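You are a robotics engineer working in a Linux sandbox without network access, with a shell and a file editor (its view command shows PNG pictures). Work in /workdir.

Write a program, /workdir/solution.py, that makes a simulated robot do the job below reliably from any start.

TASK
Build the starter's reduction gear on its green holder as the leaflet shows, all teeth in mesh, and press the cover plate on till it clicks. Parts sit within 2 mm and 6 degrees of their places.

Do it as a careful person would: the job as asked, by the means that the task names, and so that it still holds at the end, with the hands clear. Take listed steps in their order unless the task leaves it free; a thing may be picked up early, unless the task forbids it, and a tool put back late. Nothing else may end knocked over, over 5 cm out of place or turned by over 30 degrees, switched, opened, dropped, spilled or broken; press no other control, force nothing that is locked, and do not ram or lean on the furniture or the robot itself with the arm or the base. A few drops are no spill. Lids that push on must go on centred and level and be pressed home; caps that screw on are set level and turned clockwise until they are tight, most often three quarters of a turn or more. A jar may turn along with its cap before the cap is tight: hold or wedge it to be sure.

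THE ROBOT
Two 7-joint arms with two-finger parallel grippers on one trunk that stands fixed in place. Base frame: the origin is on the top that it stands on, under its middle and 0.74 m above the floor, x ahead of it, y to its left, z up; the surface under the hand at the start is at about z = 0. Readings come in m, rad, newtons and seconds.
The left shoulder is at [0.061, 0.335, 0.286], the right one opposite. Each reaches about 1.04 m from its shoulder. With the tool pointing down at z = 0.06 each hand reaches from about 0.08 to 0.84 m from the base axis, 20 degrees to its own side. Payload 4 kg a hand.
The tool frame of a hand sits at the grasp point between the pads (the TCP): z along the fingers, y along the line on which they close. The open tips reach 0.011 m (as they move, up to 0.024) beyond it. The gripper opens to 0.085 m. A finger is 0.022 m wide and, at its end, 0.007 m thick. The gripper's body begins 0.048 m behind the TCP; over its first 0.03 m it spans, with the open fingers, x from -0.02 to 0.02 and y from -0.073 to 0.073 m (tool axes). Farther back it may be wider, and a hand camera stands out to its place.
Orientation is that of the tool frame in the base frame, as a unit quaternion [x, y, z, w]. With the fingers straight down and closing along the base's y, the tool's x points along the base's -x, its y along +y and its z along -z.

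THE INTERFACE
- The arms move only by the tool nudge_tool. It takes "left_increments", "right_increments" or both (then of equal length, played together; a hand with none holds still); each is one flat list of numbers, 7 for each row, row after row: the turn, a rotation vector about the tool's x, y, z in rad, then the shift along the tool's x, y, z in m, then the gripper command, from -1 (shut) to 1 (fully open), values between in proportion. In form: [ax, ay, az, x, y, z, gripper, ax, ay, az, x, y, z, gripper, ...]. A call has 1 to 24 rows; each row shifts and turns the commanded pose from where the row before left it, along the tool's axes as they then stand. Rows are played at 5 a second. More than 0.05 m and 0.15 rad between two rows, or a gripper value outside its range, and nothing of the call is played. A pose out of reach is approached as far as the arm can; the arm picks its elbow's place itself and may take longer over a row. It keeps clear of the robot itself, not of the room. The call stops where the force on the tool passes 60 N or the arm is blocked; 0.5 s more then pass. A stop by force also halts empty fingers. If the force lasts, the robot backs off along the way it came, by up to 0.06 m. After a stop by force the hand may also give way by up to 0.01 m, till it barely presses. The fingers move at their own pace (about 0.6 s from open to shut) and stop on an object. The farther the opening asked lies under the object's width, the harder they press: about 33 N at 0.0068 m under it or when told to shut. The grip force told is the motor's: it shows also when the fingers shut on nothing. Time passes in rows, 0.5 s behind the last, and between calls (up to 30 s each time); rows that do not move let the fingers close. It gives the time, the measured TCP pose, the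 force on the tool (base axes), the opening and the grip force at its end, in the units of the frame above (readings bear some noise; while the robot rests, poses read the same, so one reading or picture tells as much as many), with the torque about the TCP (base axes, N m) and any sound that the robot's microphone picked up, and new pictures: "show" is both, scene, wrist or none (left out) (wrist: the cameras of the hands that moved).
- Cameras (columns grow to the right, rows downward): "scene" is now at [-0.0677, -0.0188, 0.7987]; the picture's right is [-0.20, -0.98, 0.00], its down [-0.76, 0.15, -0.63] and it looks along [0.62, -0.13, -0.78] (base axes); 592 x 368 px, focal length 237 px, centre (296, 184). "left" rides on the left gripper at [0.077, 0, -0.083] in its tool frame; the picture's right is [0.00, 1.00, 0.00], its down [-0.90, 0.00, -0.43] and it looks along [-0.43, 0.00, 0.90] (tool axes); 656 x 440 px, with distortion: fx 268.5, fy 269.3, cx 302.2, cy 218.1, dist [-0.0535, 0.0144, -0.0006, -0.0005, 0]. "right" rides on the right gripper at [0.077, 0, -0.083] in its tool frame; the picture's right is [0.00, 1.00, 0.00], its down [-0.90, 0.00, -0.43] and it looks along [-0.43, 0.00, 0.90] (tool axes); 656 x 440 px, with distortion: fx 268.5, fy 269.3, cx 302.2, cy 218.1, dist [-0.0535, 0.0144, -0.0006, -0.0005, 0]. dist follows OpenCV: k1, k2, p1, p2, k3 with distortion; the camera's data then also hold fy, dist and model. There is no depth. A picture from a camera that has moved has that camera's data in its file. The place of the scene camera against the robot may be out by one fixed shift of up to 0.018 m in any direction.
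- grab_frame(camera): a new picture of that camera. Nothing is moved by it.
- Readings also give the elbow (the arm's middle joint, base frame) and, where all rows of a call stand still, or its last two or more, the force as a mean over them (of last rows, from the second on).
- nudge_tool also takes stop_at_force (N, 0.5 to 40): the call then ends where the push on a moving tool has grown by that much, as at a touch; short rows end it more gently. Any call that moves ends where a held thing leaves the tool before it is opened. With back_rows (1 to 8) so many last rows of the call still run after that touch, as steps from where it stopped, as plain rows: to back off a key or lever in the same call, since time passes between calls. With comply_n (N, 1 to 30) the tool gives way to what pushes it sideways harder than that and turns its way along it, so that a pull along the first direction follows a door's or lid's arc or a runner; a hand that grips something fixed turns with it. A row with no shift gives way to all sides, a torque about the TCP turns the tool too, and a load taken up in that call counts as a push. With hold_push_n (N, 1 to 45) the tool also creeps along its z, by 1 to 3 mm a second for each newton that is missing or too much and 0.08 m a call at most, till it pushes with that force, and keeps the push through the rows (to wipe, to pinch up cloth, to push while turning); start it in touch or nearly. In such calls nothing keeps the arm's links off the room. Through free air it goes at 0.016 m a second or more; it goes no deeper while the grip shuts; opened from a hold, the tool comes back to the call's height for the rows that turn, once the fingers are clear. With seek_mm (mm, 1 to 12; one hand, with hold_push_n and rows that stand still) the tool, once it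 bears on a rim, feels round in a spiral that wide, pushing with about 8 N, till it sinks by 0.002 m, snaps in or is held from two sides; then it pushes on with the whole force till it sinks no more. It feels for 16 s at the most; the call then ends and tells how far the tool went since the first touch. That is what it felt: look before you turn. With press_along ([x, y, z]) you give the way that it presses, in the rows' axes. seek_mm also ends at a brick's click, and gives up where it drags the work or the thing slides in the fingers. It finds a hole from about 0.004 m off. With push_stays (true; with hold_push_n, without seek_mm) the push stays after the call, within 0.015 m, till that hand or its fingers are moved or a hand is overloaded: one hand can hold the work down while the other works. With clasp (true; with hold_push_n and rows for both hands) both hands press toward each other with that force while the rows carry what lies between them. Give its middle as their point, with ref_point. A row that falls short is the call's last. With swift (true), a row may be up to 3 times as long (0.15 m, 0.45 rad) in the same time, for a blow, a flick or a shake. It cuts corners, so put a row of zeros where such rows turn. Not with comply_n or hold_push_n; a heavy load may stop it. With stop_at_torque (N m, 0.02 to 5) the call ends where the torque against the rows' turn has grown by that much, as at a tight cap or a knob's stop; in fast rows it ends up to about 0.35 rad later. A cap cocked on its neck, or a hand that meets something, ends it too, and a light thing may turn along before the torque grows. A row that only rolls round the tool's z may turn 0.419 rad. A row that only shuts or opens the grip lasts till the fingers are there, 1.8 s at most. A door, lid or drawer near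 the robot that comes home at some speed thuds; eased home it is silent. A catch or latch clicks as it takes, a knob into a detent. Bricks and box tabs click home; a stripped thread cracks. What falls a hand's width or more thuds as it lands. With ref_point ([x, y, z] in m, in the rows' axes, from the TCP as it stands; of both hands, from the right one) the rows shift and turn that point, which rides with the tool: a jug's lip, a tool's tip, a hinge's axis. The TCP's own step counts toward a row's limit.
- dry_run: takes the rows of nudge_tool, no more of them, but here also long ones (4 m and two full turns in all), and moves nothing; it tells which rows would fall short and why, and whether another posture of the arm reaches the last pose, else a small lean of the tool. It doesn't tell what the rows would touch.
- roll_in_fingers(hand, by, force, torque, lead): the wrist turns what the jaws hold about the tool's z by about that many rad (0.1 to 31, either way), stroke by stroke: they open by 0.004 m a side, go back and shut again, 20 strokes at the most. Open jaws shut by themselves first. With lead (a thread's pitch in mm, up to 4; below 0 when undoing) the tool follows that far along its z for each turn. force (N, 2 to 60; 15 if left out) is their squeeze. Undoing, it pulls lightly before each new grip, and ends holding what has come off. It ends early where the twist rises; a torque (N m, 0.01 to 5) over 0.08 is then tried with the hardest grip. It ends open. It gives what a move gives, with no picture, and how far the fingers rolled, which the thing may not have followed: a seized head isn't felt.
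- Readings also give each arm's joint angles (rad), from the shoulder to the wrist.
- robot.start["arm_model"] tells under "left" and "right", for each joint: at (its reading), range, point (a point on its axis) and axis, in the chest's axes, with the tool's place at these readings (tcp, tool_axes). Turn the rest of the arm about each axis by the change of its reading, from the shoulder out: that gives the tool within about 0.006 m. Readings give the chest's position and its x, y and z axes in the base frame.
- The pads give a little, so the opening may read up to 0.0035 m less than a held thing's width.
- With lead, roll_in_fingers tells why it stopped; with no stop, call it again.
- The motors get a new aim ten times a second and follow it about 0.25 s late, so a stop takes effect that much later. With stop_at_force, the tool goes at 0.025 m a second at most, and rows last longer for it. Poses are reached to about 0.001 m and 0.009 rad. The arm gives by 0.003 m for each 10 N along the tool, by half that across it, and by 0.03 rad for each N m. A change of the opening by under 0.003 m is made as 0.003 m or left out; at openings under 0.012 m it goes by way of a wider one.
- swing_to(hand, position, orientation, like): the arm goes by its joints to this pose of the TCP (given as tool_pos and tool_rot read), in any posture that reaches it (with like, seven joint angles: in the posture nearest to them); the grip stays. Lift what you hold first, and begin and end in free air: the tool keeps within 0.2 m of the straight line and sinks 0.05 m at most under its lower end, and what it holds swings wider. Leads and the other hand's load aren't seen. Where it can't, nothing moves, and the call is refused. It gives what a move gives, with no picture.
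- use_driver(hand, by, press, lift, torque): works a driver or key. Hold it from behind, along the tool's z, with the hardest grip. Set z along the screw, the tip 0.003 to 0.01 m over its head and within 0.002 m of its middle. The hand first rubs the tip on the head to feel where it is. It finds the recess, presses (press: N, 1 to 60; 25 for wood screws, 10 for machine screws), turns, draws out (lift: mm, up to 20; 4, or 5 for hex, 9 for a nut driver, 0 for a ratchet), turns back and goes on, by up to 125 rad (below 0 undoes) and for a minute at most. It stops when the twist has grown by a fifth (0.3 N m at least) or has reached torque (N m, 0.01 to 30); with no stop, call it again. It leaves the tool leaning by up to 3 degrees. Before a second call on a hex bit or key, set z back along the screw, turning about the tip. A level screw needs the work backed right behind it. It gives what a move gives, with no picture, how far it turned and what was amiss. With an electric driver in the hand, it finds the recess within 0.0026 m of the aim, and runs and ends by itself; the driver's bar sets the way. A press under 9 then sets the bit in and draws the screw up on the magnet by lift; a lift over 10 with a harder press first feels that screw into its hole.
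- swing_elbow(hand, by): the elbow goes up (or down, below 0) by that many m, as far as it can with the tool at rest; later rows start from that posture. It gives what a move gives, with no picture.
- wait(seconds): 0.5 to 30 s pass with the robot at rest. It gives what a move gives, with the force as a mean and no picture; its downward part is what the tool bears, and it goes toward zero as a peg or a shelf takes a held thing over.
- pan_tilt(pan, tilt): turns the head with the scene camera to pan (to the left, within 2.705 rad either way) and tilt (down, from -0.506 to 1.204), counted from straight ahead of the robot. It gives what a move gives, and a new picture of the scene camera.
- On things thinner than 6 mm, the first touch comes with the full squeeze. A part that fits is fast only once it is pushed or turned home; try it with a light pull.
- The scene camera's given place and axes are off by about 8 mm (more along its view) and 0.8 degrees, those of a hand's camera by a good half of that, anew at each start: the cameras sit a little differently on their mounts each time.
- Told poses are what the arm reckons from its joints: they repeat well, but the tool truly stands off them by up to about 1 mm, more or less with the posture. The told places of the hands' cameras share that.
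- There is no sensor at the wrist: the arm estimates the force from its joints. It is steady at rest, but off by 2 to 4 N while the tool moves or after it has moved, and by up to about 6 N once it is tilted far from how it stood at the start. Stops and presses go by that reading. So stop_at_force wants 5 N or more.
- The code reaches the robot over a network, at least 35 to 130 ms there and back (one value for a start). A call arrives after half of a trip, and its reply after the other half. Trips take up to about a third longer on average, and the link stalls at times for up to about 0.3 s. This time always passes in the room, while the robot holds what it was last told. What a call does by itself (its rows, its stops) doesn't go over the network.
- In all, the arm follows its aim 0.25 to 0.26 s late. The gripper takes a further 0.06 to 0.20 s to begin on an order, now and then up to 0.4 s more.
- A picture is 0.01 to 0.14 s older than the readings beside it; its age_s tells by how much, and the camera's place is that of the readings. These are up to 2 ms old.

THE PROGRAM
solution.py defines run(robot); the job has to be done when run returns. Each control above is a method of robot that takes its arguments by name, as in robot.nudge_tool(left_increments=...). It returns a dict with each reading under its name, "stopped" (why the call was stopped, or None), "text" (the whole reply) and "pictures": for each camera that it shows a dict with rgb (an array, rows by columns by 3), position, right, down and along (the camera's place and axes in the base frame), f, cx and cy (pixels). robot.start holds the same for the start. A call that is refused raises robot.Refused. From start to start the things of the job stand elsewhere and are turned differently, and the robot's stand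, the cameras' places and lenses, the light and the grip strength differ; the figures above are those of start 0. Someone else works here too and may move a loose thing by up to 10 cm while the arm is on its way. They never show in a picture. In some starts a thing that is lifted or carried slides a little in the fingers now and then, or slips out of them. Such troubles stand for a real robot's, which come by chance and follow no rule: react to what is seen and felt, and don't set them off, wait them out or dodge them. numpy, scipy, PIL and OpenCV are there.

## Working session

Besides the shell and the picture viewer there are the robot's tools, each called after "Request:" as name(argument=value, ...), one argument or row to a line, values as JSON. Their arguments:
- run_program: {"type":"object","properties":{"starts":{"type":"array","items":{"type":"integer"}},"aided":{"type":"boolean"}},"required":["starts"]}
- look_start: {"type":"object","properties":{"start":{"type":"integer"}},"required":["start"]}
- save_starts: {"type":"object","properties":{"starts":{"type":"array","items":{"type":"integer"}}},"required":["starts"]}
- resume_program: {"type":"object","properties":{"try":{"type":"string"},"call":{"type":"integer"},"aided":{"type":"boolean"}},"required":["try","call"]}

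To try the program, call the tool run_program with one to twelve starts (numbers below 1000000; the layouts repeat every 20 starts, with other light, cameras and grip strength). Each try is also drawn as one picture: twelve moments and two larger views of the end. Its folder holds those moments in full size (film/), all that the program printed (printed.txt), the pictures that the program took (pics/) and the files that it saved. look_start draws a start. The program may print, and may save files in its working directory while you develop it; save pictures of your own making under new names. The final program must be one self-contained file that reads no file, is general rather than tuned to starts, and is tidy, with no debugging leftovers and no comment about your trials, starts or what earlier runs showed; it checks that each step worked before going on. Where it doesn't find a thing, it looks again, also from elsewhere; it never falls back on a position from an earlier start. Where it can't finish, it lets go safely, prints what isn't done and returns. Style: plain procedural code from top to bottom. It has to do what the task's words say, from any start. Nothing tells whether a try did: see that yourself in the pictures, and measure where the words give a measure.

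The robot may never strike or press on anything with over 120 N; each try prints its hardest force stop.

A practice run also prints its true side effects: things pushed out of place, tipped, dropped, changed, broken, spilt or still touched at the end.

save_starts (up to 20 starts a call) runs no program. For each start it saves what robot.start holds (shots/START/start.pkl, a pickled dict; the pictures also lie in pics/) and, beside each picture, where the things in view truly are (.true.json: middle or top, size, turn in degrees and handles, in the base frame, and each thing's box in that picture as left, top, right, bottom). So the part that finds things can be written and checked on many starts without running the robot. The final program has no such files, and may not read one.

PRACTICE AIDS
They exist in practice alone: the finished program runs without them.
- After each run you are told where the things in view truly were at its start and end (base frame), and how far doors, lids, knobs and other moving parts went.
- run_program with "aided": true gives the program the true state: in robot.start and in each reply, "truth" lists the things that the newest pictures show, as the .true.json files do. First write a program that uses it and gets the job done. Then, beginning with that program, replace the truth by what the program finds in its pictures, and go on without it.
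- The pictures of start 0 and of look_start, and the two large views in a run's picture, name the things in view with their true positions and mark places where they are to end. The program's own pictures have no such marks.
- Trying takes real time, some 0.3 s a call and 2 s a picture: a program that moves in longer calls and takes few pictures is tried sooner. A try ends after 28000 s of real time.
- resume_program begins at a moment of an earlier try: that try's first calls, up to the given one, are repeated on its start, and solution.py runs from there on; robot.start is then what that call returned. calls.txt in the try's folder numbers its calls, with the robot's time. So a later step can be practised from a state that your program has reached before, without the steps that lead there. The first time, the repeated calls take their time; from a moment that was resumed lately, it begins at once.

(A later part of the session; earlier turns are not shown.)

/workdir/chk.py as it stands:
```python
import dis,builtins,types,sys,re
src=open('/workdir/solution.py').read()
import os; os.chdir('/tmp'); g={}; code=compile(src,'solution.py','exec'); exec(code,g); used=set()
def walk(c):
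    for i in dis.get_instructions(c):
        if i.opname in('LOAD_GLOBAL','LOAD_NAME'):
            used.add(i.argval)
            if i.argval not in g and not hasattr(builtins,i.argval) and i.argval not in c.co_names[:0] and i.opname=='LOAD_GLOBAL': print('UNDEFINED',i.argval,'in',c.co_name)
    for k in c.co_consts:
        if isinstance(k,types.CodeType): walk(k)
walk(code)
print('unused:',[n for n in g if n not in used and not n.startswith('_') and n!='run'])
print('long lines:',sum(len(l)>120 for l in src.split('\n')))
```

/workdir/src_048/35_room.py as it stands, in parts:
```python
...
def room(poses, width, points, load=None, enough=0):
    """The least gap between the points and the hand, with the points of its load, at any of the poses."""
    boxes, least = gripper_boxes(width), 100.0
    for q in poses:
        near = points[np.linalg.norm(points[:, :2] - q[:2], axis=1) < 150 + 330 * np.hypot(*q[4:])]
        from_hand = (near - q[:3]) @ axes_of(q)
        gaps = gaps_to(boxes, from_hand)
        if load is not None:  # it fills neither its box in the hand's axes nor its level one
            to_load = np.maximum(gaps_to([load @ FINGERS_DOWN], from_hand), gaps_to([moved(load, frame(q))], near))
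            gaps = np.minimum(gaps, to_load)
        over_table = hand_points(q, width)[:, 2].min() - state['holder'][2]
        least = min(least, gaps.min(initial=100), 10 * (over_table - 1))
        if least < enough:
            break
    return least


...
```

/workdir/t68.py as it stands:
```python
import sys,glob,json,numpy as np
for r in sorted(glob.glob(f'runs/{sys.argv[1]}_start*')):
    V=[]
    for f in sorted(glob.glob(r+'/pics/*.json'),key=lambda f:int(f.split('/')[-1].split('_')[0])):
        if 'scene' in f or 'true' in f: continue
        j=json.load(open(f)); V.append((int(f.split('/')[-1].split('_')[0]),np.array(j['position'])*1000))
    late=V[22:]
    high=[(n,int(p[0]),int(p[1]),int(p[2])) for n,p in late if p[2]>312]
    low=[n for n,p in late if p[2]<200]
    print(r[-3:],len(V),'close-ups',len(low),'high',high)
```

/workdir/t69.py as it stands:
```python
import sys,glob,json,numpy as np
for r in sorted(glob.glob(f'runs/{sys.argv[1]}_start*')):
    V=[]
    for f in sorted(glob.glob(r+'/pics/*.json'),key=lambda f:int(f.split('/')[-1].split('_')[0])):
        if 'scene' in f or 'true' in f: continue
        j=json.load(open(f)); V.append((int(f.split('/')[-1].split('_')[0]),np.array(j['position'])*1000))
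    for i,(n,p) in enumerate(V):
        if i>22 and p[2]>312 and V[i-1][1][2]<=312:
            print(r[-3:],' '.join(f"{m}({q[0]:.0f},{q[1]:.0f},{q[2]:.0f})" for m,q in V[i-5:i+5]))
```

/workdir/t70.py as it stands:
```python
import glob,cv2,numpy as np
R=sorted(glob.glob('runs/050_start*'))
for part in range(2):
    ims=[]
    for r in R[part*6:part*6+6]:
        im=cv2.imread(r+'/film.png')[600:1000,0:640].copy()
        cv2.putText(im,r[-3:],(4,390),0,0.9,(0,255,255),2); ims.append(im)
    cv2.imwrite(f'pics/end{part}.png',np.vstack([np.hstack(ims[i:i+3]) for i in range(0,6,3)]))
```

```bash
cd /workdir && cat build.sh && sed -i "s/over_table = hand_points(q, width)\[:, 2\].min() - state\['holder'\]\[2\]/over_table = hand_points(q, width)[:, 2].min() - floor_of(state['at work'])/" src/35_room.py && ./build.sh && diff solution.py solution_final_b.py; python t74.py 050 123 357 10; grep -n "state\['holder'\]\[2" solution.py; ls chk* ; ls runs | sed 's/.*start//' | sort -n | uniq | tr '\n' ' '; ls shots | sort -n | tr '\n' ' '
```

```text
#!/bin/bash
cd /workdir
cat src/[0-9]*.py > solution.py
for f in "$@"; do cat dev/$f.py >> solution.py; done
python -c "import ast;ast.parse(open('solution.py').read())" && wc -l solution.py
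1959 solution.py
716c716
<         over_table = hand_points(q, width)[:, 2].min() - floor_of(state['at work'])
---
>         over_table = hand_points(q, width)[:, 2].min() - state['holder'][2]
left [355.36  10.5   -2.34   0.  ]
right [357.35   9.37  -0.97  -0.  ]
left (175.1 -200.4 -2.3 | 0.012 0.000 0.000) 0.85 [('left', 1, 16.2, np.float64(0.8), np.float64(4.2)), ('left', 1, 16.2, np.float64(-0.8), np.float64(4.5)), ('right', 1, 16.2, np.float64(-0.8), np.float64(4.5)), ('right', 1, 16.2, np.float64(0.8), np.float64(5.2))]
right (176.8 -203.2 -0.9 | 0.001 0.000 0.000) 0.91 [('right', 1, 16.2, np.float64(-0.8), np.float64(3.8)), ('right', 1, 16.2, np.float64(0.8), np.float64(4.5)), ('left', 1, 16.2, np.float64(0.8), np.float64(5.0)), ('left', 1, 16.2, np.float64(-0.8), np.float64(5.3))]
1193:    place = pose(*moved(middle(kind), own)[:2], state['holder'][2])
1269:            state['leaflet'] = np.r_[by_holder(150, 0), state['holder'][2:]]
chk.py
0 1 2 3 4 5 6 7 8 9 10 11 12 13 14 15 16 17 18 19 21 23 24 25 27 28 29 32 34 37 38 39 40 41 42 43 44 45 46 47 48 49 50 51 52 53 54 55 56 57 58 59 60 61 62 63 67 69 70 71 72 76 78 79 82 83 92 98 100 101 102 103 104 105 106 107 108 109 110 111 112 113 114 115 116 117 118 119 120 121 122 123 124 125 126 127 128 129 130 131 132 134 138 142 201 205 208 212 213 214 215 216 217 218 219 232 233 234 235 236 237 238 239 240 241 242 243 244 245 246 247 248 249 250 251 252 253 254 257 0 1 2 3 4 5 6 7 8 9 10 11 12 13 14 15 16 17 18 19 123 
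```

```bash
cd /workdir && python chk.py; sed -n 1189,1200p solution.py; rm -rf src_051; cp -r src src_051; cp solution.py solution_final_c.py
```

```text
unused: []
long lines: 0
def askew(kind, own, sure):
    """The thing whose own axes lie so, in a form made for the occasion."""
    if kind in ('bush', 'planet') and own[2, 2] < 0:
        own = own @ frame([0, 0, 12, 0, 0, TURN / 2])
    place = pose(*moved(middle(kind), own)[:2], state['holder'][2])
    origin, grips = np.linalg.inv(frame(place)) @ own, []
    for points, way, width in PINCHES[kind]:
        points, way = moved(points, origin), origin[:3, :3] @ way
        top = np.average(points, axis=0, weights=np.exp(points[:, 2]))
        grips += [(*top, math.atan2(-x, y), width, math.asin(z)) for x, y, z in (way, -way) if abs(z) < 0.72]
    return {'form': {'kind': kind, 'grips': grips, 'origin': place_of(origin)}, 'place': place, 'sure': sure}
```

Request:
run_program(
  starts=[123,133,135,136,137,139,140,141,143,148,149,158],
)

```text
start 123: the program ran to its end; ended at 914 s after 572 calls; force stops 0; side effects: none; picture: runs/052_start123/film.png
truly, at the start (base frame, m): gear case middle [0.263, 0.201, 0.022], turned -47.0 degrees; planet carrier middle [0.485, 0.06, 0.04], turned 80.0 degrees; ring gear middle [0.28, 0.367, 0.007], turned -83.0 degrees; sun gear middle [0.473, 0.227, 0.08], turned -82.0 degrees; planet gear middle [0.263, -0.073, 0.006], turned 106.0 degrees; gear damper middle [0.266, -0.167, 0.007], turned 96.0 degrees; planet bush middle [0.432, 0.096, 0.006], turned 92.0 degrees; planet gear middle [0.382, 0.107, 0.006], turned 179.0 degrees; planet bush middle [0.474, -0.09, 0.006], turned -41.0 degrees; planet gear middle [0.26, 0.021, 0.006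], turned -136.0 degrees; cover plate middle [0.397, -0.195, 0.007], turned 132.0 degrees; wooden shaft block middle [0.467, 0.266, 0.032], turned -82.0 degrees; gear leaflet middle [0.632, 0.041, 0.133], turned -90.0 degrees; end cover middle [0.462, 0.485, 0.024], turned -100.0 degrees; blue regulator middle [0.352, 0.47, 0.01], turned -102.0 degrees; terminal cap middle [0.257, 0.45, 0.008], turned -90.0 degrees
truly, at the end (base frame, m): gear case middle [0.364, 0.01, 0.07], turned -90.0 degrees; ring gear middle [0.352, 0.01, 0.085], turned -90.0 degrees; sun gear middle [0.357, 0.011, 0.094], turned -73.0 degrees; gear damper middle [0.379, 0.048, 0.085], turned -120.0 degrees; gear damper middle [0.378, -0.027, 0.085], turned 118.0 degrees; gear damper middle [0.314, 0.01, 0.085], turned 180.0 degrees; cover plate middle [0.357, 0.01, 0.099], turned 130.0 degrees; bearing sleeve middle [0.277, 0.675, 0.005], turned -90.0 degrees; large bearing middle [0.347, 0.675, 0.006], turned -90.0 degrees; small bearing middle [0.352, 0.61, 0.004], turned -90.0 degrees; brush box middle [0.35, 0.538, 0.01], turned -75.0 degrees; terminal bush middle [0.297, 0.49, 0.012], turned -90.0 degrees; orange t-shirt middle [0.342, -0.895, 0.002], its own corners (two of the hem, then the upper outer ends) [[0.103, -1.269, 0.002], [0.6, -1.256, 0.002], [0.699, -0.703, 0.001], [-0.025, -0.722, 0.001]], the middle of its top edge [0.333, -0.582, 0.002], 100% lying open; blue regulator middle [0.352, 0.47, 0.01], turned -102.0 degrees; small rectifier middle [0.464, 0.627, 0.01], turned -80.0 degrees; end cover middle [0.462, 0.485, 0.024], turned -100.0 degrees
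The gear is built and its cover has clicked on.

start 133: the program ran to its end; ended at 950 s after 564 calls; force stops 0; side effects: none; picture: runs/052_start133/film.png
truly, at the start (base frame, m): gear case middle [0.267, 0.235, 0.022], turned 81.0 degrees; planet carrier middle [0.454, 0.155, 0.04], turned 43.0 degrees; ring gear middle [0.325, 0.406, 0.007], turned 162.0 degrees; sun gear middle [0.455, 0.251, 0.08], turned -85.0 degrees; gear damper middle [0.42, -0.025, 0.007], turned -1.0 degrees; planet gear middle [0.2, 0.075, 0.006], turned -14.0 degrees; planet bush middle [0.468, 0.067, 0.006], turned -153.0 degrees; planet gear middle [0.444, -0.134, 0.006], turned 81.0 degrees; gear damper middle [0.37, -0.291, 0.007], turned 64.0 degrees; planet bush middle [0.326, -0.064, 0.006], turned 85.0 degrees; planet gear middle [0.388, -0.074, 0.006], turned -111.0 degrees; cover plate middle [0.248, -0.273, 0.007], turned 84.0 degrees; wooden shaft block middle [0.45, 0.29, 0.032], turned -85.0 degrees; gear leaflet middle [0.631, 0.06, 0.133], turned -90.0 degrees; end cover middle [0.462, 0.535, 0.024], turned -100.0 degrees; blue regulator middle [0.352, 0.52, 0.01], turned -102.0 degrees
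truly, at the end (base frame, m): gear case middle [0.364, 0.06, 0.07], turned -90.0 degrees; ring gear middle [0.359, 0.065, 0.085], turned 150.0 degrees; sun gear middle [0.357, 0.06, 0.094], turned -88.0 degrees; gear damper middle [0.379, 0.023, 0.085], turned -60.0 degrees; gear damper middle [0.379, 0.098, 0.085], turned 60.0 degrees; gear damper middle [0.314, 0.06, 0.085], turned 180.0 degrees; cover plate middle [0.357, 0.06, 0.099], turned 80.0 degrees; bearing sleeve middle [0.277, 0.725, 0.005], turned -90.0 degrees; large bearing middle [0.347, 0.725, 0.006], turned -90.0 degrees; small bearing middle [0.352, 0.66, 0.004], turned -90.0 degrees; terminal bush middle [0.297, 0.54, 0.012], turned -90.0 degrees; brush box middle [0.35, 0.588, 0.01], turned -75.0 degrees; orange t-shirt middle [0.342, -0.845, 0.002], its own corners (two of the hem, then the upper outer ends) [[0.103, -1.219, 0.002], [0.6, -1.206, 0.002], [0.699, -0.653, 0.001], [-0.025, -0.672, 0.001]], the middle of its top edge [0.333, -0.532, 0.002], 100% lying open; blue regulator middle [0.352, 0.52, 0.01], turned -102.0 degrees; small rectifier middle [0.464, 0.677, 0.01], turned -80.0 degrees; end cover middle [0.462, 0.535, 0.024], turned -100.0 degrees
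The gear is built and its cover has clicked on.

start 135: the program ran to its end; ended at 868 s after 547 calls; force stops 0; side effects: none; picture: runs/052_start135/film.png
truly, at the start (base frame, m): gear case middle [0.22, 0.168, 0.022], turned 146.0 degrees; planet carrier middle [0.457, 0.267, 0.041], turned -132.0 degrees; ring gear middle [0.284, 0.354, 0.007], turned -15.0 degrees; sun gear middle [0.416, 0.2, 0.08], turned -91.0 degrees; gear damper middle [0.356, 0.177, 0.007], turned -133.0 degrees; planet gear middle [0.218, -0.152, 0.006], turned -10.0 degrees; gear damper middle [0.401, -0.056, 0.007], turned -163.0 degrees; planet bush middle [0.421, -0.115, 0.006], turned 102.0 degrees; planet gear middle [0.52, -0.234, 0.006], turned 109.0 degrees; gear damper middle [0.317, -0.145, 0.007], turned 17.0 degrees; planet bush middle [0.462, 0.044, 0.006], turned -117.0 degrees; planet gear middle [0.335, -0.21, 0.006], turned 113.0 degrees; cover plate middle [0.418, -0.194, 0.007], turned -98.0 degrees; gear leaflet middle [0.622, 0.076, 0.133], turned -90.0 degrees; wooden shaft block middle [0.416, 0.239, 0.032], turned -91.0 degrees
truly, at the end (base frame, m): gear case middle [0.364, 0.06, 0.07], turned -90.0 degrees; ring gear middle [0.36, 0.056, 0.085], turned 30.0 degrees; sun gear middle [0.358, 0.06, 0.094], turned -88.0 degrees; gear damper middle [0.379, 0.097, 0.085], turned -120.0 degrees; gear damper middle [0.314, 0.06, 0.085], turned -180.0 degrees; gear damper middle [0.379, 0.023, 0.085], turned -60.0 degrees; cover plate middle [0.357, 0.06, 0.099], turned -98.0 degrees; bearing sleeve middle [0.277, 0.725, 0.005], turned -90.0 degrees; large bearing middle [0.347, 0.725, 0.006], turned -90.0 degrees; small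 bearing middle [0.352, 0.66, 0.004], turned -90.0 degrees; terminal bush middle [0.297, 0.54, 0.012], turned -90.0 degrees; brush box middle [0.35, 0.588, 0.01], turned -75.0 degrees; orange t-shirt middle [0.342, -0.845, 0.002], its own corners (two of the hem, then the upper outer ends) [[0.103, -1.218, 0.002], [0.6, -1.205, 0.002], [0.699, -0.653, 0.001], [-0.025, -0.672, 0.001]], the middle of its top edge [0.334, -0.531, 0.002], 100% lying open; blue regulator middle [0.352, 0.521, 0.01], turned -102.0 degrees; small rectifier middle [0.464, 0.677, 0.01], turned -80.0 degrees; end cover middle [0.462, 0.535, 0.024], turned -100.0 degrees
The gear is built and its cover has clicked on.

start 136: the program ran to its end; ended at 817 s after 515 calls; force stops 0; side effects: none; picture: runs/052_start136/film.png
truly, at the start (base frame, m): gear case middle [0.216, 0.182, 0.022], turned -152.0 degrees; planet carrier middle [0.448, 0.259, 0.04], turned -76.0 degrees; ring gear middle [0.224, 0.016, 0.007], turned 167.0 degrees; sun gear middle [0.353, 0.154, 0.08], turned -88.0 degrees; gear damper middle [0.282, -0.114, 0.007], turned 127.0 degrees; planet bush middle [0.476, -0.371, 0.006], turned -18.0 degrees; planet gear middle [0.459, 0.105, 0.006], turned -94.0 degrees; gear damper middle [0.316, -0.317, 0.007], turned 83.0 degrees; planet bush middle [0.26, -0.15, 0.006], turned -98.0 degrees; planet gear middle [0.22, -0.158, 0.006], turned 155.0 degrees; gear damper middle [0.499, -0.025, 0.007], turned -72.0 degrees; planet gear middle [0.503, 0.049, 0.006], turned 39.0 degrees; cover plate middle [0.394, -0.166, 0.007], turned -90.0 degrees; gear leaflet middle [0.631, -0.04, 0.133], turned -90.0 degrees; wooden shaft block middle [0.351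, 0.194, 0.032], turned -88.0 degrees; end cover middle [0.462, 0.435, 0.024], turned -100.0 degrees
truly, at the end (base frame, m): gear case middle [0.364, -0.04, 0.07], turned -90.0 degrees; planet carrier middle [0.357, -0.04, 0.051], turned -70.0 degrees; ring gear middle [0.36, -0.036, 0.085], turned 150.0 degrees; sun gear middle [0.357, -0.04, 0.094], turned -87.0 degrees; gear damper middle [0.379, -0.077, 0.085], turned 121.0 degrees; gear damper middle [0.314, -0.04, 0.085], turned -179.0 degrees; gear damper middle [0.379, -0.003, 0.085], turned 60.0 degrees; cover plate middle [0.357, -0.04, 0.099], turned -88.0 degrees; bearing sleeve middle [0.277, 0.625, 0.005], turned -90.0 degrees; large bearing middle [0.347, 0.625, 0.006], turned -90.0 degrees; small bearing middle [0.352, 0.56, 0.004], turned -90.0 degrees; terminal nut middle [0.247, 0.455, 0.005], turned -90.0 degrees; brush box middle [0.35, 0.488, 0.01], turned -75.0 degrees; terminal bush middle [0.297, 0.44, 0.012], turned -90.0 degrees; orange t-shirt middle [0.342, -0.945, 0.002], its own corners (two of the hem, then the upper outer ends) [[0.103, -1.318, 0.002], [0.6, -1.305, 0.002], [0.699, -0.753, 0.001], [-0.025, -0.772, 0.001]], the middle of its top edge [0.334, -0.631, 0.002], 100% lying open; terminal cap middle [0.257, 0.4, 0.008], turned -90.0 degrees
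The gear is built and its cover has clicked on.

start 137: the program ran to its end; ended at 797 s after 507 calls; force stops 0; side effects: none; picture: runs/052_start137/film.png
truly, at the start (base frame, m): gear case middle [0.296, 0.196, 0.022], turned -54.0 degrees; planet carrier middle [0.292, 0.113, 0.018], turned -122.0 degrees; ring gear middle [0.191, 0.044, 0.007], turned -8.0 degrees; sun gear middle [0.425, 0.262, 0.08], turned -100.0 degrees; planet bush middle [0.301, -0.337, 0.006], turned -143.0 degrees; planet gear middle [0.445, -0.184, 0.006], turned 22.0 degrees; gear damper middle [0.426, -0.234, 0.007], turned 41.0 degrees; planet bush middle [0.348, -0.097, 0.006], turned 18.0 degrees; planet gear middle [0.356, -0.162, 0.006], turned -149.0 degrees; gear damper middle [0.296, -0.165, 0.007], turned -137.0 degrees; planet bush middle [0.249, -0.069, 0.006], turned -19.0 degrees; planet gear middle [0.216, -0.282, 0.006], turned 75.0 degrees; cover plate middle [0.155, -0.195, 0.007], turned -20.0 degrees; wooden shaft block middle [0.432, 0.301, 0.032], turned -100.0 degrees; gear leaflet middle [0.631, 0.01, 0.133], turned -90.0 degrees; end cover middle [0.462, 0.485, 0.024], turned -100.0 degrees
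truly, at the end (base frame, m): gear case middle [0.365, 0.01, 0.07], turned -90.0 degrees; ring gear middle [0.36, 0.006, 0.085], turned 30.0 degrees; sun gear middle [0.357, 0.01, 0.094], turned -102.0 degrees; gear damper middle [0.379, -0.027, 0.085], turned 120.0 degrees; gear damper middle [0.314, 0.01, 0.085], turned 180.0 degrees; gear damper middle [0.379, 0.047, 0.085], turned -119.0 degrees; cover plate middle [0.358, 0.01, 0.099], turned -25.0 degrees; bearing sleeve middle [0.277, 0.675, 0.005], turned -90.0 degrees; large bearing middle [0.347, 0.675, 0.006], turned -90.0 degrees; small bearing middle [0.352, 0.61, 0.004], turned -90.0 degrees; brush box middle [0.35, 0.538, 0.01], turned -75.0 degrees; terminal bush middle [0.297, 0.49, 0.012], turned -90.0 degrees; orange t-shirt middle [0.342, -0.895, 0.002], its own corners (two of the hem, then the upper outer ends) [[0.103, -1.268, 0.002], [0.6, -1.255, 0.002], [0.699, -0.703, 0.001], [-0.025, -0.722, 0.001]], the middle of its top edge [0.334, -0.581, 0.002], 100% lying open; blue regulator middle [0.352, 0.471, 0.01], turned -102.0 degrees; small rectifier middle [0.464, 0.627, 0.01], turned -80.0 degrees; end cover middle [0.462, 0.485, 0.024], turned -100.0 degrees
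The gear is built and its cover has clicked on.

start 139: the program ran to its end; ended at 802 s after 497 calls; force stops 0; side effects: none; picture: runs/052_start139/film.png
truly, at the start (base frame, m): gear case middle [0.242, 0.164, 0.022], turned -30.0 degrees; planet carrier middle [0.467, 0.132, 0.04], turned 39.0 degrees; ring gear middle [0.265, 0.312, 0.007], turned 15.0 degrees; sun gear middle [0.444, 0.221, 0.08], turned -84.0 degrees; gear damper middle [0.386, 0.12, 0.007], turned 160.0 degrees; planet bush middle [0.382, -0.319, 0.006], turned 104.0 degrees; planet gear middle [0.267, -0.081, 0.006], turned 101.0 degrees; gear damper middle [0.316, -0.104, 0.007], turned -140.0 degrees; planet bush middle [0.474, -0.042, 0.006], turned -114.0 degrees; planet gear middle [0.108, -0.034, 0.006], turned -121.0 degrees; gear damper middle [0.395, -0.217, 0.007], turned 127.0 degrees; planet bush middle [0.308, -0.152, 0.006], turned -74.0 degrees; planet gear middle [0.215, -0.021, 0.006], turned 68.0 degrees; cover plate middle [0.43, -0.128, 0.007], turned 146.0 degrees; gear leaflet middle [0.631, 0.01, 0.133], turned -90.0 degrees; wooden shaft block middle [0.439, 0.26, 0.032], turned -84.0 degrees
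truly, at the end (base frame, m): gear case middle [0.364, 0.01, 0.07], turned -90.0 degrees; planet carrier middle [0.357, 0.01, 0.051], turned 29.0 degrees; ring gear middle [0.36, 0.005, 0.085], turned 31.0 degrees; sun gear middle [0.357, 0.01, 0.094], turned -85.0 degrees; gear damper middle [0.314, 0.009, 0.085], turned -180.0 degrees; gear damper middle [0.379, -0.027, 0.085], turned -59.0 degrees; gear damper middle [0.378, 0.047, 0.085], turned 60.0 degrees; cover plate middle [0.357, 0.01, 0.099], turned 145.0 degrees; bearing sleeve middle [0.277, 0.675, 0.005], turned -90.0 degrees; large bearing middle [0.347, 0.675, 0.006], turned -90.0 degrees; small bearing middle [0.352, 0.61, 0.004], turned -90.0 degrees; brush box middle [0.35, 0.538, 0.01], turned -75.0 degrees; terminal bush middle [0.297, 0.49, 0.012], turned -90.0 degrees; orange t-shirt middle [0.342, -0.895, 0.002], its own corners (two of the hem, then the upper outer ends) [[0.103, -1.269, 0.002], [0.6, -1.256, 0.002], [0.699, -0.703, 0.001], [-0.025, -0.722, 0.001]], the middle of its top edge [0.333, -0.582, 0.002], 100% lying open; terminal cap middle [0.257, 0.45, 0.008], turned -90.0 degrees; blue regulator middle [0.352, 0.47, 0.01], turned -102.0 degrees
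The gear is built and its cover has clicked on.

start 140: the program ran to its end; ended at 1128 s after 683 calls; force stops 0; side effects: none; picture: runs/052_start140/film.png
truly, at the start (base frame, m): gear case middle [0.328, 0.108, 0.022], turned -125.0 degrees; planet carrier middle [0.504, 0.296, 0.04], turned 7.0 degrees; ring gear middle [0.463, 0.056, 0.007], turned -96.0 degrees; sun gear middle [0.463, 0.144, 0.08], turned -95.0 degrees; planet bush middle [0.37, -0.158, 0.006], turned -1.0 degrees; planet gear middle [0.467, -0.049, 0.006], turned 75.0 degrees; planet bush middle [0.322, -0.183, 0.006], turned -165.0 degrees; planet gear middle [0.243, -0.255, 0.006], turned -161.0 degrees; planet gear middle [0.406, -0.19, 0.006], turned 170.0 degrees; cover plate middle [0.462, -0.367, 0.007], turned -30.0 degrees; wooden shaft block middle [0.466, 0.183, 0.032], turned -95.0 degrees; gear leaflet middle [0.625, -0.003, 0.133], turned -91.0 degrees; end cover middle [0.462, 0.435, 0.024], turned -100.0 degrees; blue regulator middle [0.352, 0.42, 0.01], turned -102.0 degrees; terminal cap middle [0.257, 0.4, 0.008], turned -90.0 degrees; terminal bush middle [0.297, 0.44, 0.012], turned -90.0 degrees
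truly, at the end (base frame, m): gear case middle [0.364, -0.039, 0.07], turned -90.0 degrees; planet carrier middle [0.357, -0.039, 0.051], turned 9.0 degrees; ring gear middle [0.352, -0.039, 0.085], turned -90.0 degrees; sun gear middle [0.357, -0.039, 0.094], turned -87.0 degrees; gear damper middle [0.378, -0.002, 0.085], turned -119.0 degrees; planet bush middle [0.354, -0.021, 0.083], turned -9.0 degrees; planet gear middle [0.375, -0.046, 0.083], turned 68.0 degrees; gear damper middle [0.314, -0.04, 0.085], turned 0.0 degrees; planet bush middle [0.375, -0.046, 0.083], turned -160.0 degrees; planet gear middle [0.342, -0.051, 0.083], turned 50.0 degrees; gear damper middle [0.379, -0.077, 0.085], turned 121.0 degrees; planet bush middle [0.342, -0.051, 0.083], turned -76.0 degrees; planet gear middle [0.353, -0.021, 0.083], turned 160.0 degrees; cover plate middle [0.357, -0.04, 0.099], turned -30.0 degrees; bearing sleeve middle [0.277, 0.625, 0.005], turned -90.0 degrees; large bearing middle [0.347, 0.625, 0.006], turned -90.0 degrees
The gear is built and its cover has clicked on.

start 141: the program ran to its end; ended at 775 s after 505 calls; force stops 0; side effects: none; picture: runs/052_start141/film.png
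truly, at the start (base frame, m): gear case middle [0.18, 0.183, 0.022], turned 150.0 degrees; planet carrier middle [0.212, -0.004, 0.04], turned 59.0 degrees; ring gear middle [0.321, 0.269, 0.007], turned -98.0 degrees; sun gear middle [0.462, 0.16, 0.08], turned -91.0 degrees; gear damper middle [0.339, 0.166, 0.007], turned 83.0 degrees; planet bush middle [0.309, 0.092, 0.006], turned 163.0 degrees; planet gear middle [0.227, -0.251, 0.006], turned 38.0 degrees; gear damper middle [0.477, -0.059, 0.007], turned -94.0 degrees; planet bush middle [0.289, -0.289, 0.006], turned 58.0 degrees; planet gear middle [0.356, -0.137, 0.006], turned 19.0 degrees; gear damper middle [0.226, -0.085, 0.007], turned -13.0 degrees; planet bush middle [0.455, -0.231, 0.006], turned 30.0 degrees; planet gear middle [0.311, -0.202, 0.006], turned -24.0 degrees; cover plate middle [0.409, -0.37, 0.007], turned 88.0 degrees; wooden shaft block middle [0.462, 0.2, 0.032], turned -91.0 degrees; gear leaflet middle [0.619, -0.024, 0.133], turned -94.0 degrees
truly, at the end (base frame, m): gear case middle [0.364, -0.04, 0.07], turned -90.0 degrees; planet carrier middle [0.357, -0.04, 0.051], turned 48.0 degrees; ring gear middle [0.352, -0.04, 0.085], turned -90.0 degrees; sun gear middle [0.357, -0.04, 0.094], turned -87.0 degrees; gear damper middle [0.378, -0.078, 0.085], turned 120.0 degrees; planet bush middle [0.374, -0.034, 0.083], turned 162.0 degrees; planet gear middle [0.353, -0.058, 0.083], turned 39.0 degrees; gear damper middle [0.314, -0.04, 0.085], turned 0.0 degrees; planet bush middle [0.343, -0.028, 0.083], turned 58.0 degrees; planet gear middle [0.375, -0.035, 0.083], turned 20.0 degrees; gear damper middle [0.378, -0.003, 0.085], turned 60.0 degrees; planet bush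 middle [0.353, -0.059, 0.083], turned 30.0 degrees; planet gear middle [0.343, -0.028, 0.083], turned -21.0 degrees; cover plate middle [0.357, -0.04, 0.099], turned 84.0 degrees; bearing sleeve middle [0.277, 0.625, 0.005], turned -90.0 degrees; large bearing middle [0.347, 0.625, 0.006], turned -90.0 degrees
The gear is built and its cover has clicked on.

start 143: the program ran to its end; ended at 828 s after 497 calls; force stops 0; side effects: none; picture: runs/052_start143/film.png
truly, at the start (base frame, m): gear case middle [0.263, 0.201, 0.022], turned -47.0 degrees; planet carrier middle [0.485, 0.06, 0.04], turned 80.0 degrees; ring gear middle [0.28, 0.367, 0.007], turned -83.0 degrees; sun gear middle [0.473, 0.227, 0.08], turned -82.0 degrees; planet gear middle [0.263, -0.073, 0.006], turned 106.0 degrees; gear damper middle [0.266, -0.167, 0.007], turned 96.0 degrees; planet bush middle [0.432, 0.096, 0.006], turned 92.0 degrees; planet gear middle [0.382, 0.107, 0.006], turned 179.0 degrees; planet bush middle [0.474, -0.09, 0.006], turned -41.0 degrees; planet gear middle [0.26, 0.021, 0.006], turned -136.0 degrees; cover plate middle [0.397, -0.195, 0.007], turned 132.0 degrees; wooden shaft block middle [0.467, 0.266, 0.032], turned -82.0 degrees; gear leaflet middle [0.632, 0.041, 0.133], turned -90.0 degrees; end cover middle [0.462, 0.485, 0.024], turned -100.0 degrees; blue regulator middle [0.352, 0.47, 0.01], turned -102.0 degrees; terminal bush middle [0.297, 0.49, 0.012], turned -90.0 degrees
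truly, at the end (base frame, m): gear case middle [0.364, 0.01, 0.07], turned -90.0 degrees; ring gear middle [0.352, 0.01, 0.085], turned -90.0 degrees; sun gear middle [0.357, 0.01, 0.094], turned -88.0 degrees; gear damper middle [0.379, 0.047, 0.085], turned -120.0 degrees; gear damper middle [0.379, -0.027, 0.085], turned 120.0 degrees; gear damper middle [0.314, 0.011, 0.085], turned 180.0 degrees; cover plate middle [0.357, 0.01, 0.099], turned 128.0 degrees; bearing sleeve middle [0.277, 0.675, 0.005], turned -90.0 degrees; large bearing middle [0.347, 0.675, 0.006], turned -90.0 degrees; small bearing middle [0.352, 0.61, 0.004], turned -90.0 degrees; brush box middle [0.35, 0.538, 0.01], turned -75.0 degrees; terminal bush middle [0.297, 0.49, 0.012], turned -90.0 degrees; orange t-shirt middle [0.342, -0.895, 0.002], its own corners (two of the hem, then the upper outer ends) [[0.103, -1.269, 0.002], [0.6, -1.256, 0.002], [0.699, -0.703, 0.001], [-0.025, -0.722, 0.001]], the middle of its top edge [0.333, -0.582, 0.002], 100% lying open; blue regulator middle [0.352, 0.47, 0.01], turned -102.0 degrees; small rectifier middle [0.464, 0.627, 0.01], turned -80.0 degrees; end cover middle [0.462, 0.485, 0.024], turned -100.0 degrees
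The gear is built and its cover has clicked on.

start 148: the program ran to its end; ended at 853 s after 540 calls; force stops 0; side effects: none; picture: runs/052_start148/film.png
truly, at the start (base frame, m): gear case middle [0.242, 0.154, 0.022], turned -129.0 degrees; planet carrier middle [0.422, 0.016, 0.018], turned -169.0 degrees; ring gear middle [0.177, 0.32, 0.007], turned -126.0 degrees; sun gear middle [0.427, 0.241, 0.08], turned -81.0 degrees; gear damper middle [0.464, -0.296, 0.007], turned 173.0 degrees; planet bush middle [0.399, -0.102, 0.006], turned 150.0 degrees; planet gear middle [0.172, -0.163, 0.006], turned -97.0 degrees; gear damper middle [0.407, 0.087, 0.007], turned 109.0 degrees; planet bush middle [0.243, -0.095, 0.006], turned 74.0 degrees; planet gear middle [0.208, -0.211, 0.006], turned -163.0 degrees; gear damper middle [0.328, -0.353, 0.007], turned -144.0 degrees; planet bush middle [0.382, -0.239, 0.006], turned 155.0 degrees; planet gear middle [0.322, -0.1, 0.006], turned 152.0 degrees; cover plate middle [0.133, -0.069, 0.007], turned -11.0 degrees; wooden shaft block middle [0.42, 0.28, 0.032], turned -81.0 degrees; gear leaflet middle [0.581, 0.01, 0.133], turned -90.0 degrees
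truly, at the end (base frame, m): gear case middle [0.314, 0.01, 0.07], turned -91.0 degrees; ring gear middle [0.302, 0.011, 0.085], turned -90.0 degrees; sun gear middle [0.307, 0.01, 0.094], turned -87.0 degrees; gear damper middle [0.328, -0.027, 0.085], turned 119.0 degrees; gear damper middle [0.263, 0.011, 0.085], turned 180.0 degrees; gear damper middle [0.329, 0.048, 0.085], turned -121.0 degrees; cover plate middle [0.307, 0.011, 0.099], turned -18.0 degrees; bearing sleeve middle [0.227, 0.675, 0.005], turned -90.0 degrees; large bearing middle [0.297, 0.675, 0.006], turned -90.0 degrees; small bearing middle [0.302, 0.61, 0.004], turned -90.0 degrees; brush box middle [0.3, 0.538, 0.01], turned -75.0 degrees; terminal bush middle [0.247, 0.49, 0.012], turned -90.0 degrees; orange t-shirt middle [0.292, -0.895, 0.002], its own corners (two of the hem, then the upper outer ends) [[0.053, -1.268, 0.002], [0.55, -1.255, 0.002], [0.649, -0.703, 0.001], [-0.075, -0.722, 0.001]], the middle of its top edge [0.284, -0.581, 0.002], 100% lying open; small rectifier middle [0.414, 0.627, 0.01], turned -80.0 degrees; blue regulator middle [0.302, 0.471, 0.01], turned -102.0 degrees; end cover middle [0.412, 0.485, 0.024], turned -100.0 degrees
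The gear is built and its cover has clicked on.

start 149: the program ran to its end; ended at 1230 s after 698 calls; force stops 0; side effects: none; picture: runs/052_start149/film.png
truly, at the start (base frame, m): gear case middle [0.135, 0.025, 0.022], turned 172.0 degrees; planet carrier middle [0.368, 0.278, 0.043], turned -132.0 degrees; ring gear middle [0.172, 0.255, 0.007], turned -99.0 degrees; sun gear middle [0.337, 0.169, 0.08], turned -97.0 degrees; gear damper middle [0.471, 0.12, 0.007], turned 107.0 degrees; planet bush middle [0.422, 0.125, 0.006], turned -70.0 degrees; planet gear middle [0.264, -0.202, 0.006], turned 70.0 degrees; gear damper middle [0.492, 0.067, 0.007], turned -41.0 degrees; planet gear middle [0.414, 0.083, 0.006], turned 58.0 degrees; gear damper middle [0.372, 0.063, 0.007], turned 9.0 degrees; planet bush middle [0.261, -0.158, 0.006], turned -29.0 degrees; planet gear middle [0.228, -0.254, 0.006], turned -142.0 degrees; cover plate middle [0.401, -0.218, 0.007], turned 21.0 degrees; wooden shaft block middle [0.341, 0.209, 0.032], turned -97.0 degrees; gear leaflet middle [0.626, -0.036, 0.133], turned -89.0 degrees; end cover middle [0.462, 0.435, 0.024], turned -100.0 degrees
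truly, at the end (base frame, m): gear case middle [0.364, -0.04, 0.07], turned -90.0 degrees; planet carrier middle [0.357, -0.04, 0.051], turned -151.0 degrees; ring gear middle [0.352, -0.04, 0.085], turned -90.0 degrees; sun gear middle [0.357, -0.04, 0.094], turned -63.0 degrees; gear damper middle [0.379, -0.003, 0.085], turned 60.0 degrees; planet bush middle [0.338, -0.04, 0.083], turned -73.0 degrees; planet gear middle [0.338, -0.04, 0.083], turned 71.0 degrees; gear damper middle [0.314, -0.04, 0.085], turned 0.0 degrees; planet bush middle [0.366, -0.056, 0.083], turned 132.0 degrees; planet gear middle [0.366, -0.056, 0.083], turned 52.0 degrees; gear damper middle [0.378, -0.077, 0.085], turned -60.0 degrees; planet bush middle [0.367, -0.024, 0.083], turned -27.0 degrees; planet gear middle [0.367, -0.024, 0.083], turned -146.0 degrees; cover plate middle [0.357, -0.04, 0.099], turned 20.0 degrees; bearing sleeve middle [0.277, 0.625, 0.005], turned -90.0 degrees; large bearing middle [0.347, 0.625, 0.006], turned -90.0 degrees
The gear is built and its cover has clicked on.

start 158: the program ran to its end; ended at 945 s after 564 calls; force stops 0; side effects: none; picture: runs/052_start158/film.png
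truly, at the start (base frame, m): gear case middle [0.404, 0.206, 0.022], turned 167.0 degrees; planet carrier middle [0.34, 0.434, 0.04], turned 177.0 degrees; ring gear middle [0.613, 0.242, 0.007], turned 40.0 degrees; sun gear middle [0.498, 0.1, 0.08], turned -127.0 degrees; gear damper middle [0.248, 0.208, 0.007], turned -83.0 degrees; planet gear middle [0.292, -0.078, 0.006], turned -142.0 degrees; planet gear middle [0.226, -0.104, 0.006], turned 180.0 degrees; planet gear middle [0.406, -0.003, 0.006], turned -55.0 degrees; cover plate middle [-0.025, 0.182, 0.007], turned -122.0 degrees; gear leaflet middle [0.487, -0.119, 0.133], turned -134.0 degrees; wooden shaft block middle [0.522, 0.132, 0.032], turned -127.0 degrees; terminal cap middle [0.535, 0.455, 0.008], turned -135.0 degrees; blue regulator middle [0.617, 0.402, 0.01], turned -147.0 degrees; terminal bush middle [0.592, 0.455, 0.012], turned -135.0 degrees; end cover middle [0.705, 0.334, 0.024], turned -145.0 degrees; terminal nut middle [0.567, 0.501, 0.005], turned -135.0 degrees
truly, at the end (base frame, m): gear case middle [0.3, 0.068, 0.07], turned -135.0 degrees; planet carrier middle [0.295, 0.073, 0.051], turned 173.0 degrees; ring gear middle [0.3, 0.074, 0.085], turned 105.0 degrees; gear damper middle [0.264, 0.103, 0.085], turned -45.0 degrees; planet gear middle [0.292, 0.054, 0.083], turned -147.0 degrees; gear damper middle [0.284, 0.031, 0.085], turned -105.0 degrees; planet bush middle [0.312, 0.08, 0.083], turned 14.0 degrees; planet gear middle [0.312, 0.08, 0.083], turned 172.0 degrees; gear damper middle [0.337, 0.084, 0.085], turned 15.0 degrees; planet bush middle [0.28, 0.084, 0.083], turned -12.0 degrees; cover plate middle [0.295, 0.073, 0.099], turned -118.0 degrees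; terminal bush middle [0.592, 0.455, 0.012], turned -135.0 degrees; blue regulator middle [0.617, 0.402, 0.01], turned -147.0 degrees; brush box middle [0.664, 0.451, 0.01], turned -120.0 degrees; gear leaflet middle [0.487, -0.119, 0.133], turned -134.0 degrees; bearing sleeve middle [0.709, 0.599, 0.005], turned -135.0 degrees
The gear is built and its cover has clicked on.
```

```bash
cd /workdir && md5sum solution.py solution_final_c.py runs/052_start133/solution.py && sed -i 's/050_/052_/' t70.py && python t70.py
sed -e "s/^H=.*/H={'123':(357,10),'133':(357,60),'135':(357,60),'136':(357,-40),'137':(357,10),'139':(357,10),'140':(357,-40),'141':(357,-40),'143':(357,10),'148':(307,10),'149':(357,-40),'158':(295,73)}/" -e 's/049_/052_/' t67.py > t71.py && python t71.py
python t68.py 052; python t69.py 052
```

```text
928377a4f079dd8d7e961bdf8ec2ffb8  solution.py
928377a4f079dd8d7e961bdf8ec2ffb8  solution_final_c.py
928377a4f079dd8d7e961bdf8ec2ffb8  runs/052_start133/solution.py
123 132 close-ups 14 high [(92, 295, 181, 323), (96, 220, 209, 322), (476, 327, 8, 349), (482, 358, 39, 349), (486, 386, 7, 348), (490, 353, -21, 348), (492, 255, 49, 348), (494, 409, 296, 347), (496, 397, 289, 348), (502, 327, 8, 348), (507, 360, -21, 347), (511, 388, 10, 347), (515, 353, 39, 347), (517, 256, -50, 347), (519, 409, -297, 347), (521, 397, -271, 347)]
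133 114 close-ups 14 high [(548, 330, 32, 322), (551, 384, 90, 323)]
135 115 close-ups 15 high [(89, 262, 162, 323), (92, 186, 186, 323), (290, 303, 175, 323), (294, 339, 247, 323)]
136 106 close-ups 13 high []
137 106 close-ups 13 high []
139 106 close-ups 13 high []
140 136 close-ups 21 high [(184, 225, 78, 323), (187, 287, 130, 323), (329, 447, 22, 323), (332, 490, 88, 323), (370, 228, 68, 322), (379, 163, 111, 321), (380, 163, 111, 322), (381, 162, 110, 321), (386, 182, 119, 322), (608, 206, -266, 323), (611, 282, -242, 323), (627, 178, -281, 322), (629, 218, -311, 323)]
141 106 close-ups 13 high []
143 106 close-ups 13 high []
148 108 close-ups 14 high []
149 136 close-ups 19 high [(150, 231, 68, 322), (154, 154, 92, 322), (157, 384, -68, 322), (160, 328, -12, 323), (390, 223, -172, 323), (393, 298, -142, 323), (643, 325, -63, 323), (647, 387, -14, 323), (682, 128, -204, 323), (685, 206, -208, 323)]
158 115 close-ups 16 high [(161, 81, -185, 322), (163, 158, -194, 323)]
123 74(359,85,283) 76(412,8,283) 81(269,206,218) 86(344,202,164) 90(271,203,218) 92(296,181,323) 96(221,210,323) 99(351,206,217) 104(314,269,164) 126(377,29,218)
123 446(393,31,131) 467(363,-18,219) 469(364,-18,231) 471(374,-64,231) 473(411,22,232) 476(327,9,349) 479(357,9,224) 482(358,39,349) 484(397,-36,223) 486(387,8,349)
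123 469(364,-18,231) 471(374,-64,231) 473(411,22,232) 476(327,9,349) 479(357,9,224) 482(358,39,349) 484(397,-36,223) 486(387,8,349) 488(357,9,223) 490(354,-21,349)
123 473(411,22,232) 476(327,9,349) 479(357,9,224) 482(358,39,349) 484(397,-36,223) 486(387,8,349) 488(357,9,223) 490(354,-21,349) 492(256,50,348) 494(410,296,348)
123 479(357,9,224) 482(358,39,349) 484(397,-36,223) 486(387,8,349) 488(357,9,223) 490(354,-21,349) 492(256,50,348) 494(410,296,348) 496(398,289,348) 502(328,9,348)
123 492(256,50,348) 494(410,296,348) 496(398,289,348) 502(328,9,348) 504(358,9,222) 507(360,-22,347) 509(397,55,223) 511(388,10,348) 513(358,9,223) 515(354,39,348)
123 496(398,289,348) 502(328,9,348) 504(358,9,222) 507(360,-22,347) 509(397,55,223) 511(388,10,348) 513(358,9,223) 515(354,39,348) 517(257,-51,347) 519(410,-297,348)
123 504(358,9,222) 507(360,-22,347) 509(397,55,223) 511(388,10,348) 513(358,9,223) 515(354,39,348) 517(257,-51,347) 519(410,-297,348) 521(397,-271,348) 525(260,23,217)
133 498(531,251,222) 523(352,34,240) 526(345,-13,240) 528(411,54,239) 532(391,-7,235) 548(331,32,322) 551(384,90,323) 554(191,-59,218) 559(265,-32,163) 577(383,68,218)
135 70(357,135,283) 72(413,59,283) 77(239,176,219) 82(295,223,165) 86(239,177,219) 89(262,163,323) 92(186,187,323) 97(299,198,217) 102(348,144,164) 126(349,87,218)
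135 263(343,37,265) 265(320,-4,264) 267(406,34,265) 274(297,370,218) 278(360,380,127) 290(303,175,323) 294(339,247,323) 297(330,268,218) 302(390,253,127) 321(386,61,218)
140 163(230,7,134) 167(202,79,218) 171(257,104,218) 175(263,28,135) 182(256,105,218) 184(226,79,323) 187(287,130,323) 191(228,-90,219) 196(209,-164,135) 215(358,-68,219)
140 309(382,-54,264) 311(423,-77,265) 313(329,-86,265) 316(459,43,218) 320(423,-7,127) 329(447,23,324) 332(491,88,324) 337(407,68,218) 341(363,24,127) 352(383,88,151)
140 329(447,23,324) 332(491,88,324) 337(407,68,218) 341(363,24,127) 352(383,88,151) 370(228,68,322) 379(163,111,322) 380(163,111,322) 381(162,110,322) 386(182,120,322)
140 589(346,-66,232) 591(327,-108,232) 593(409,-61,232) 596(244,-255,217) 600(281,-322,132) 608(206,-267,323) 611(282,-243,324) 614(216,-272,218) 619(237,-347,132) 627(179,-282,323)
140 600(281,-322,132) 608(206,-267,323) 611(282,-243,324) 614(216,-272,218) 619(237,-347,132) 627(179,-282,323) 629(218,-311,323) 632(216,-273,219) 636(238,-348,133) 655(366,-67,219)
149 86(155,116,165) 124(357,-12,284) 126(356,35,282) 128(412,-42,283) 134(417,-74,225) 150(231,68,323) 154(155,92,322) 157(384,-68,323) 160(329,-12,323) 164(190,95,217)
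149 369(394,26,226) 371(404,-68,226) 378(262,-157,218) 382(337,-157,133) 387(261,-157,217) 390(224,-172,323) 393(299,-142,324) 396(326,-222,218) 400(398,-196,133) 419(383,-30,218)
149 623(335,169,218) 627(408,144,222) 637(348,-66,239) 639(332,-110,240) 641(409,-56,240) 643(325,-64,323) 647(388,-15,323) 650(351,61,218) 654(348,-7,128) 670(167,-220,218)
149 647(388,-15,323) 650(351,61,218) 654(348,-7,128) 670(167,-220,218) 675(166,-192,155) 682(128,-205,324) 685(206,-209,323) 688(179,-217,218) 692(175,-191,156) 711(335,-56,218)
158 144(352,24,229) 146(258,32,229) 150(122,-180,218) 154(140,-255,136) 158(122,-180,219) 161(82,-185,323) 163(159,-195,323) 171(247,208,218) 176(324,217,135) 194(314,93,218)
```

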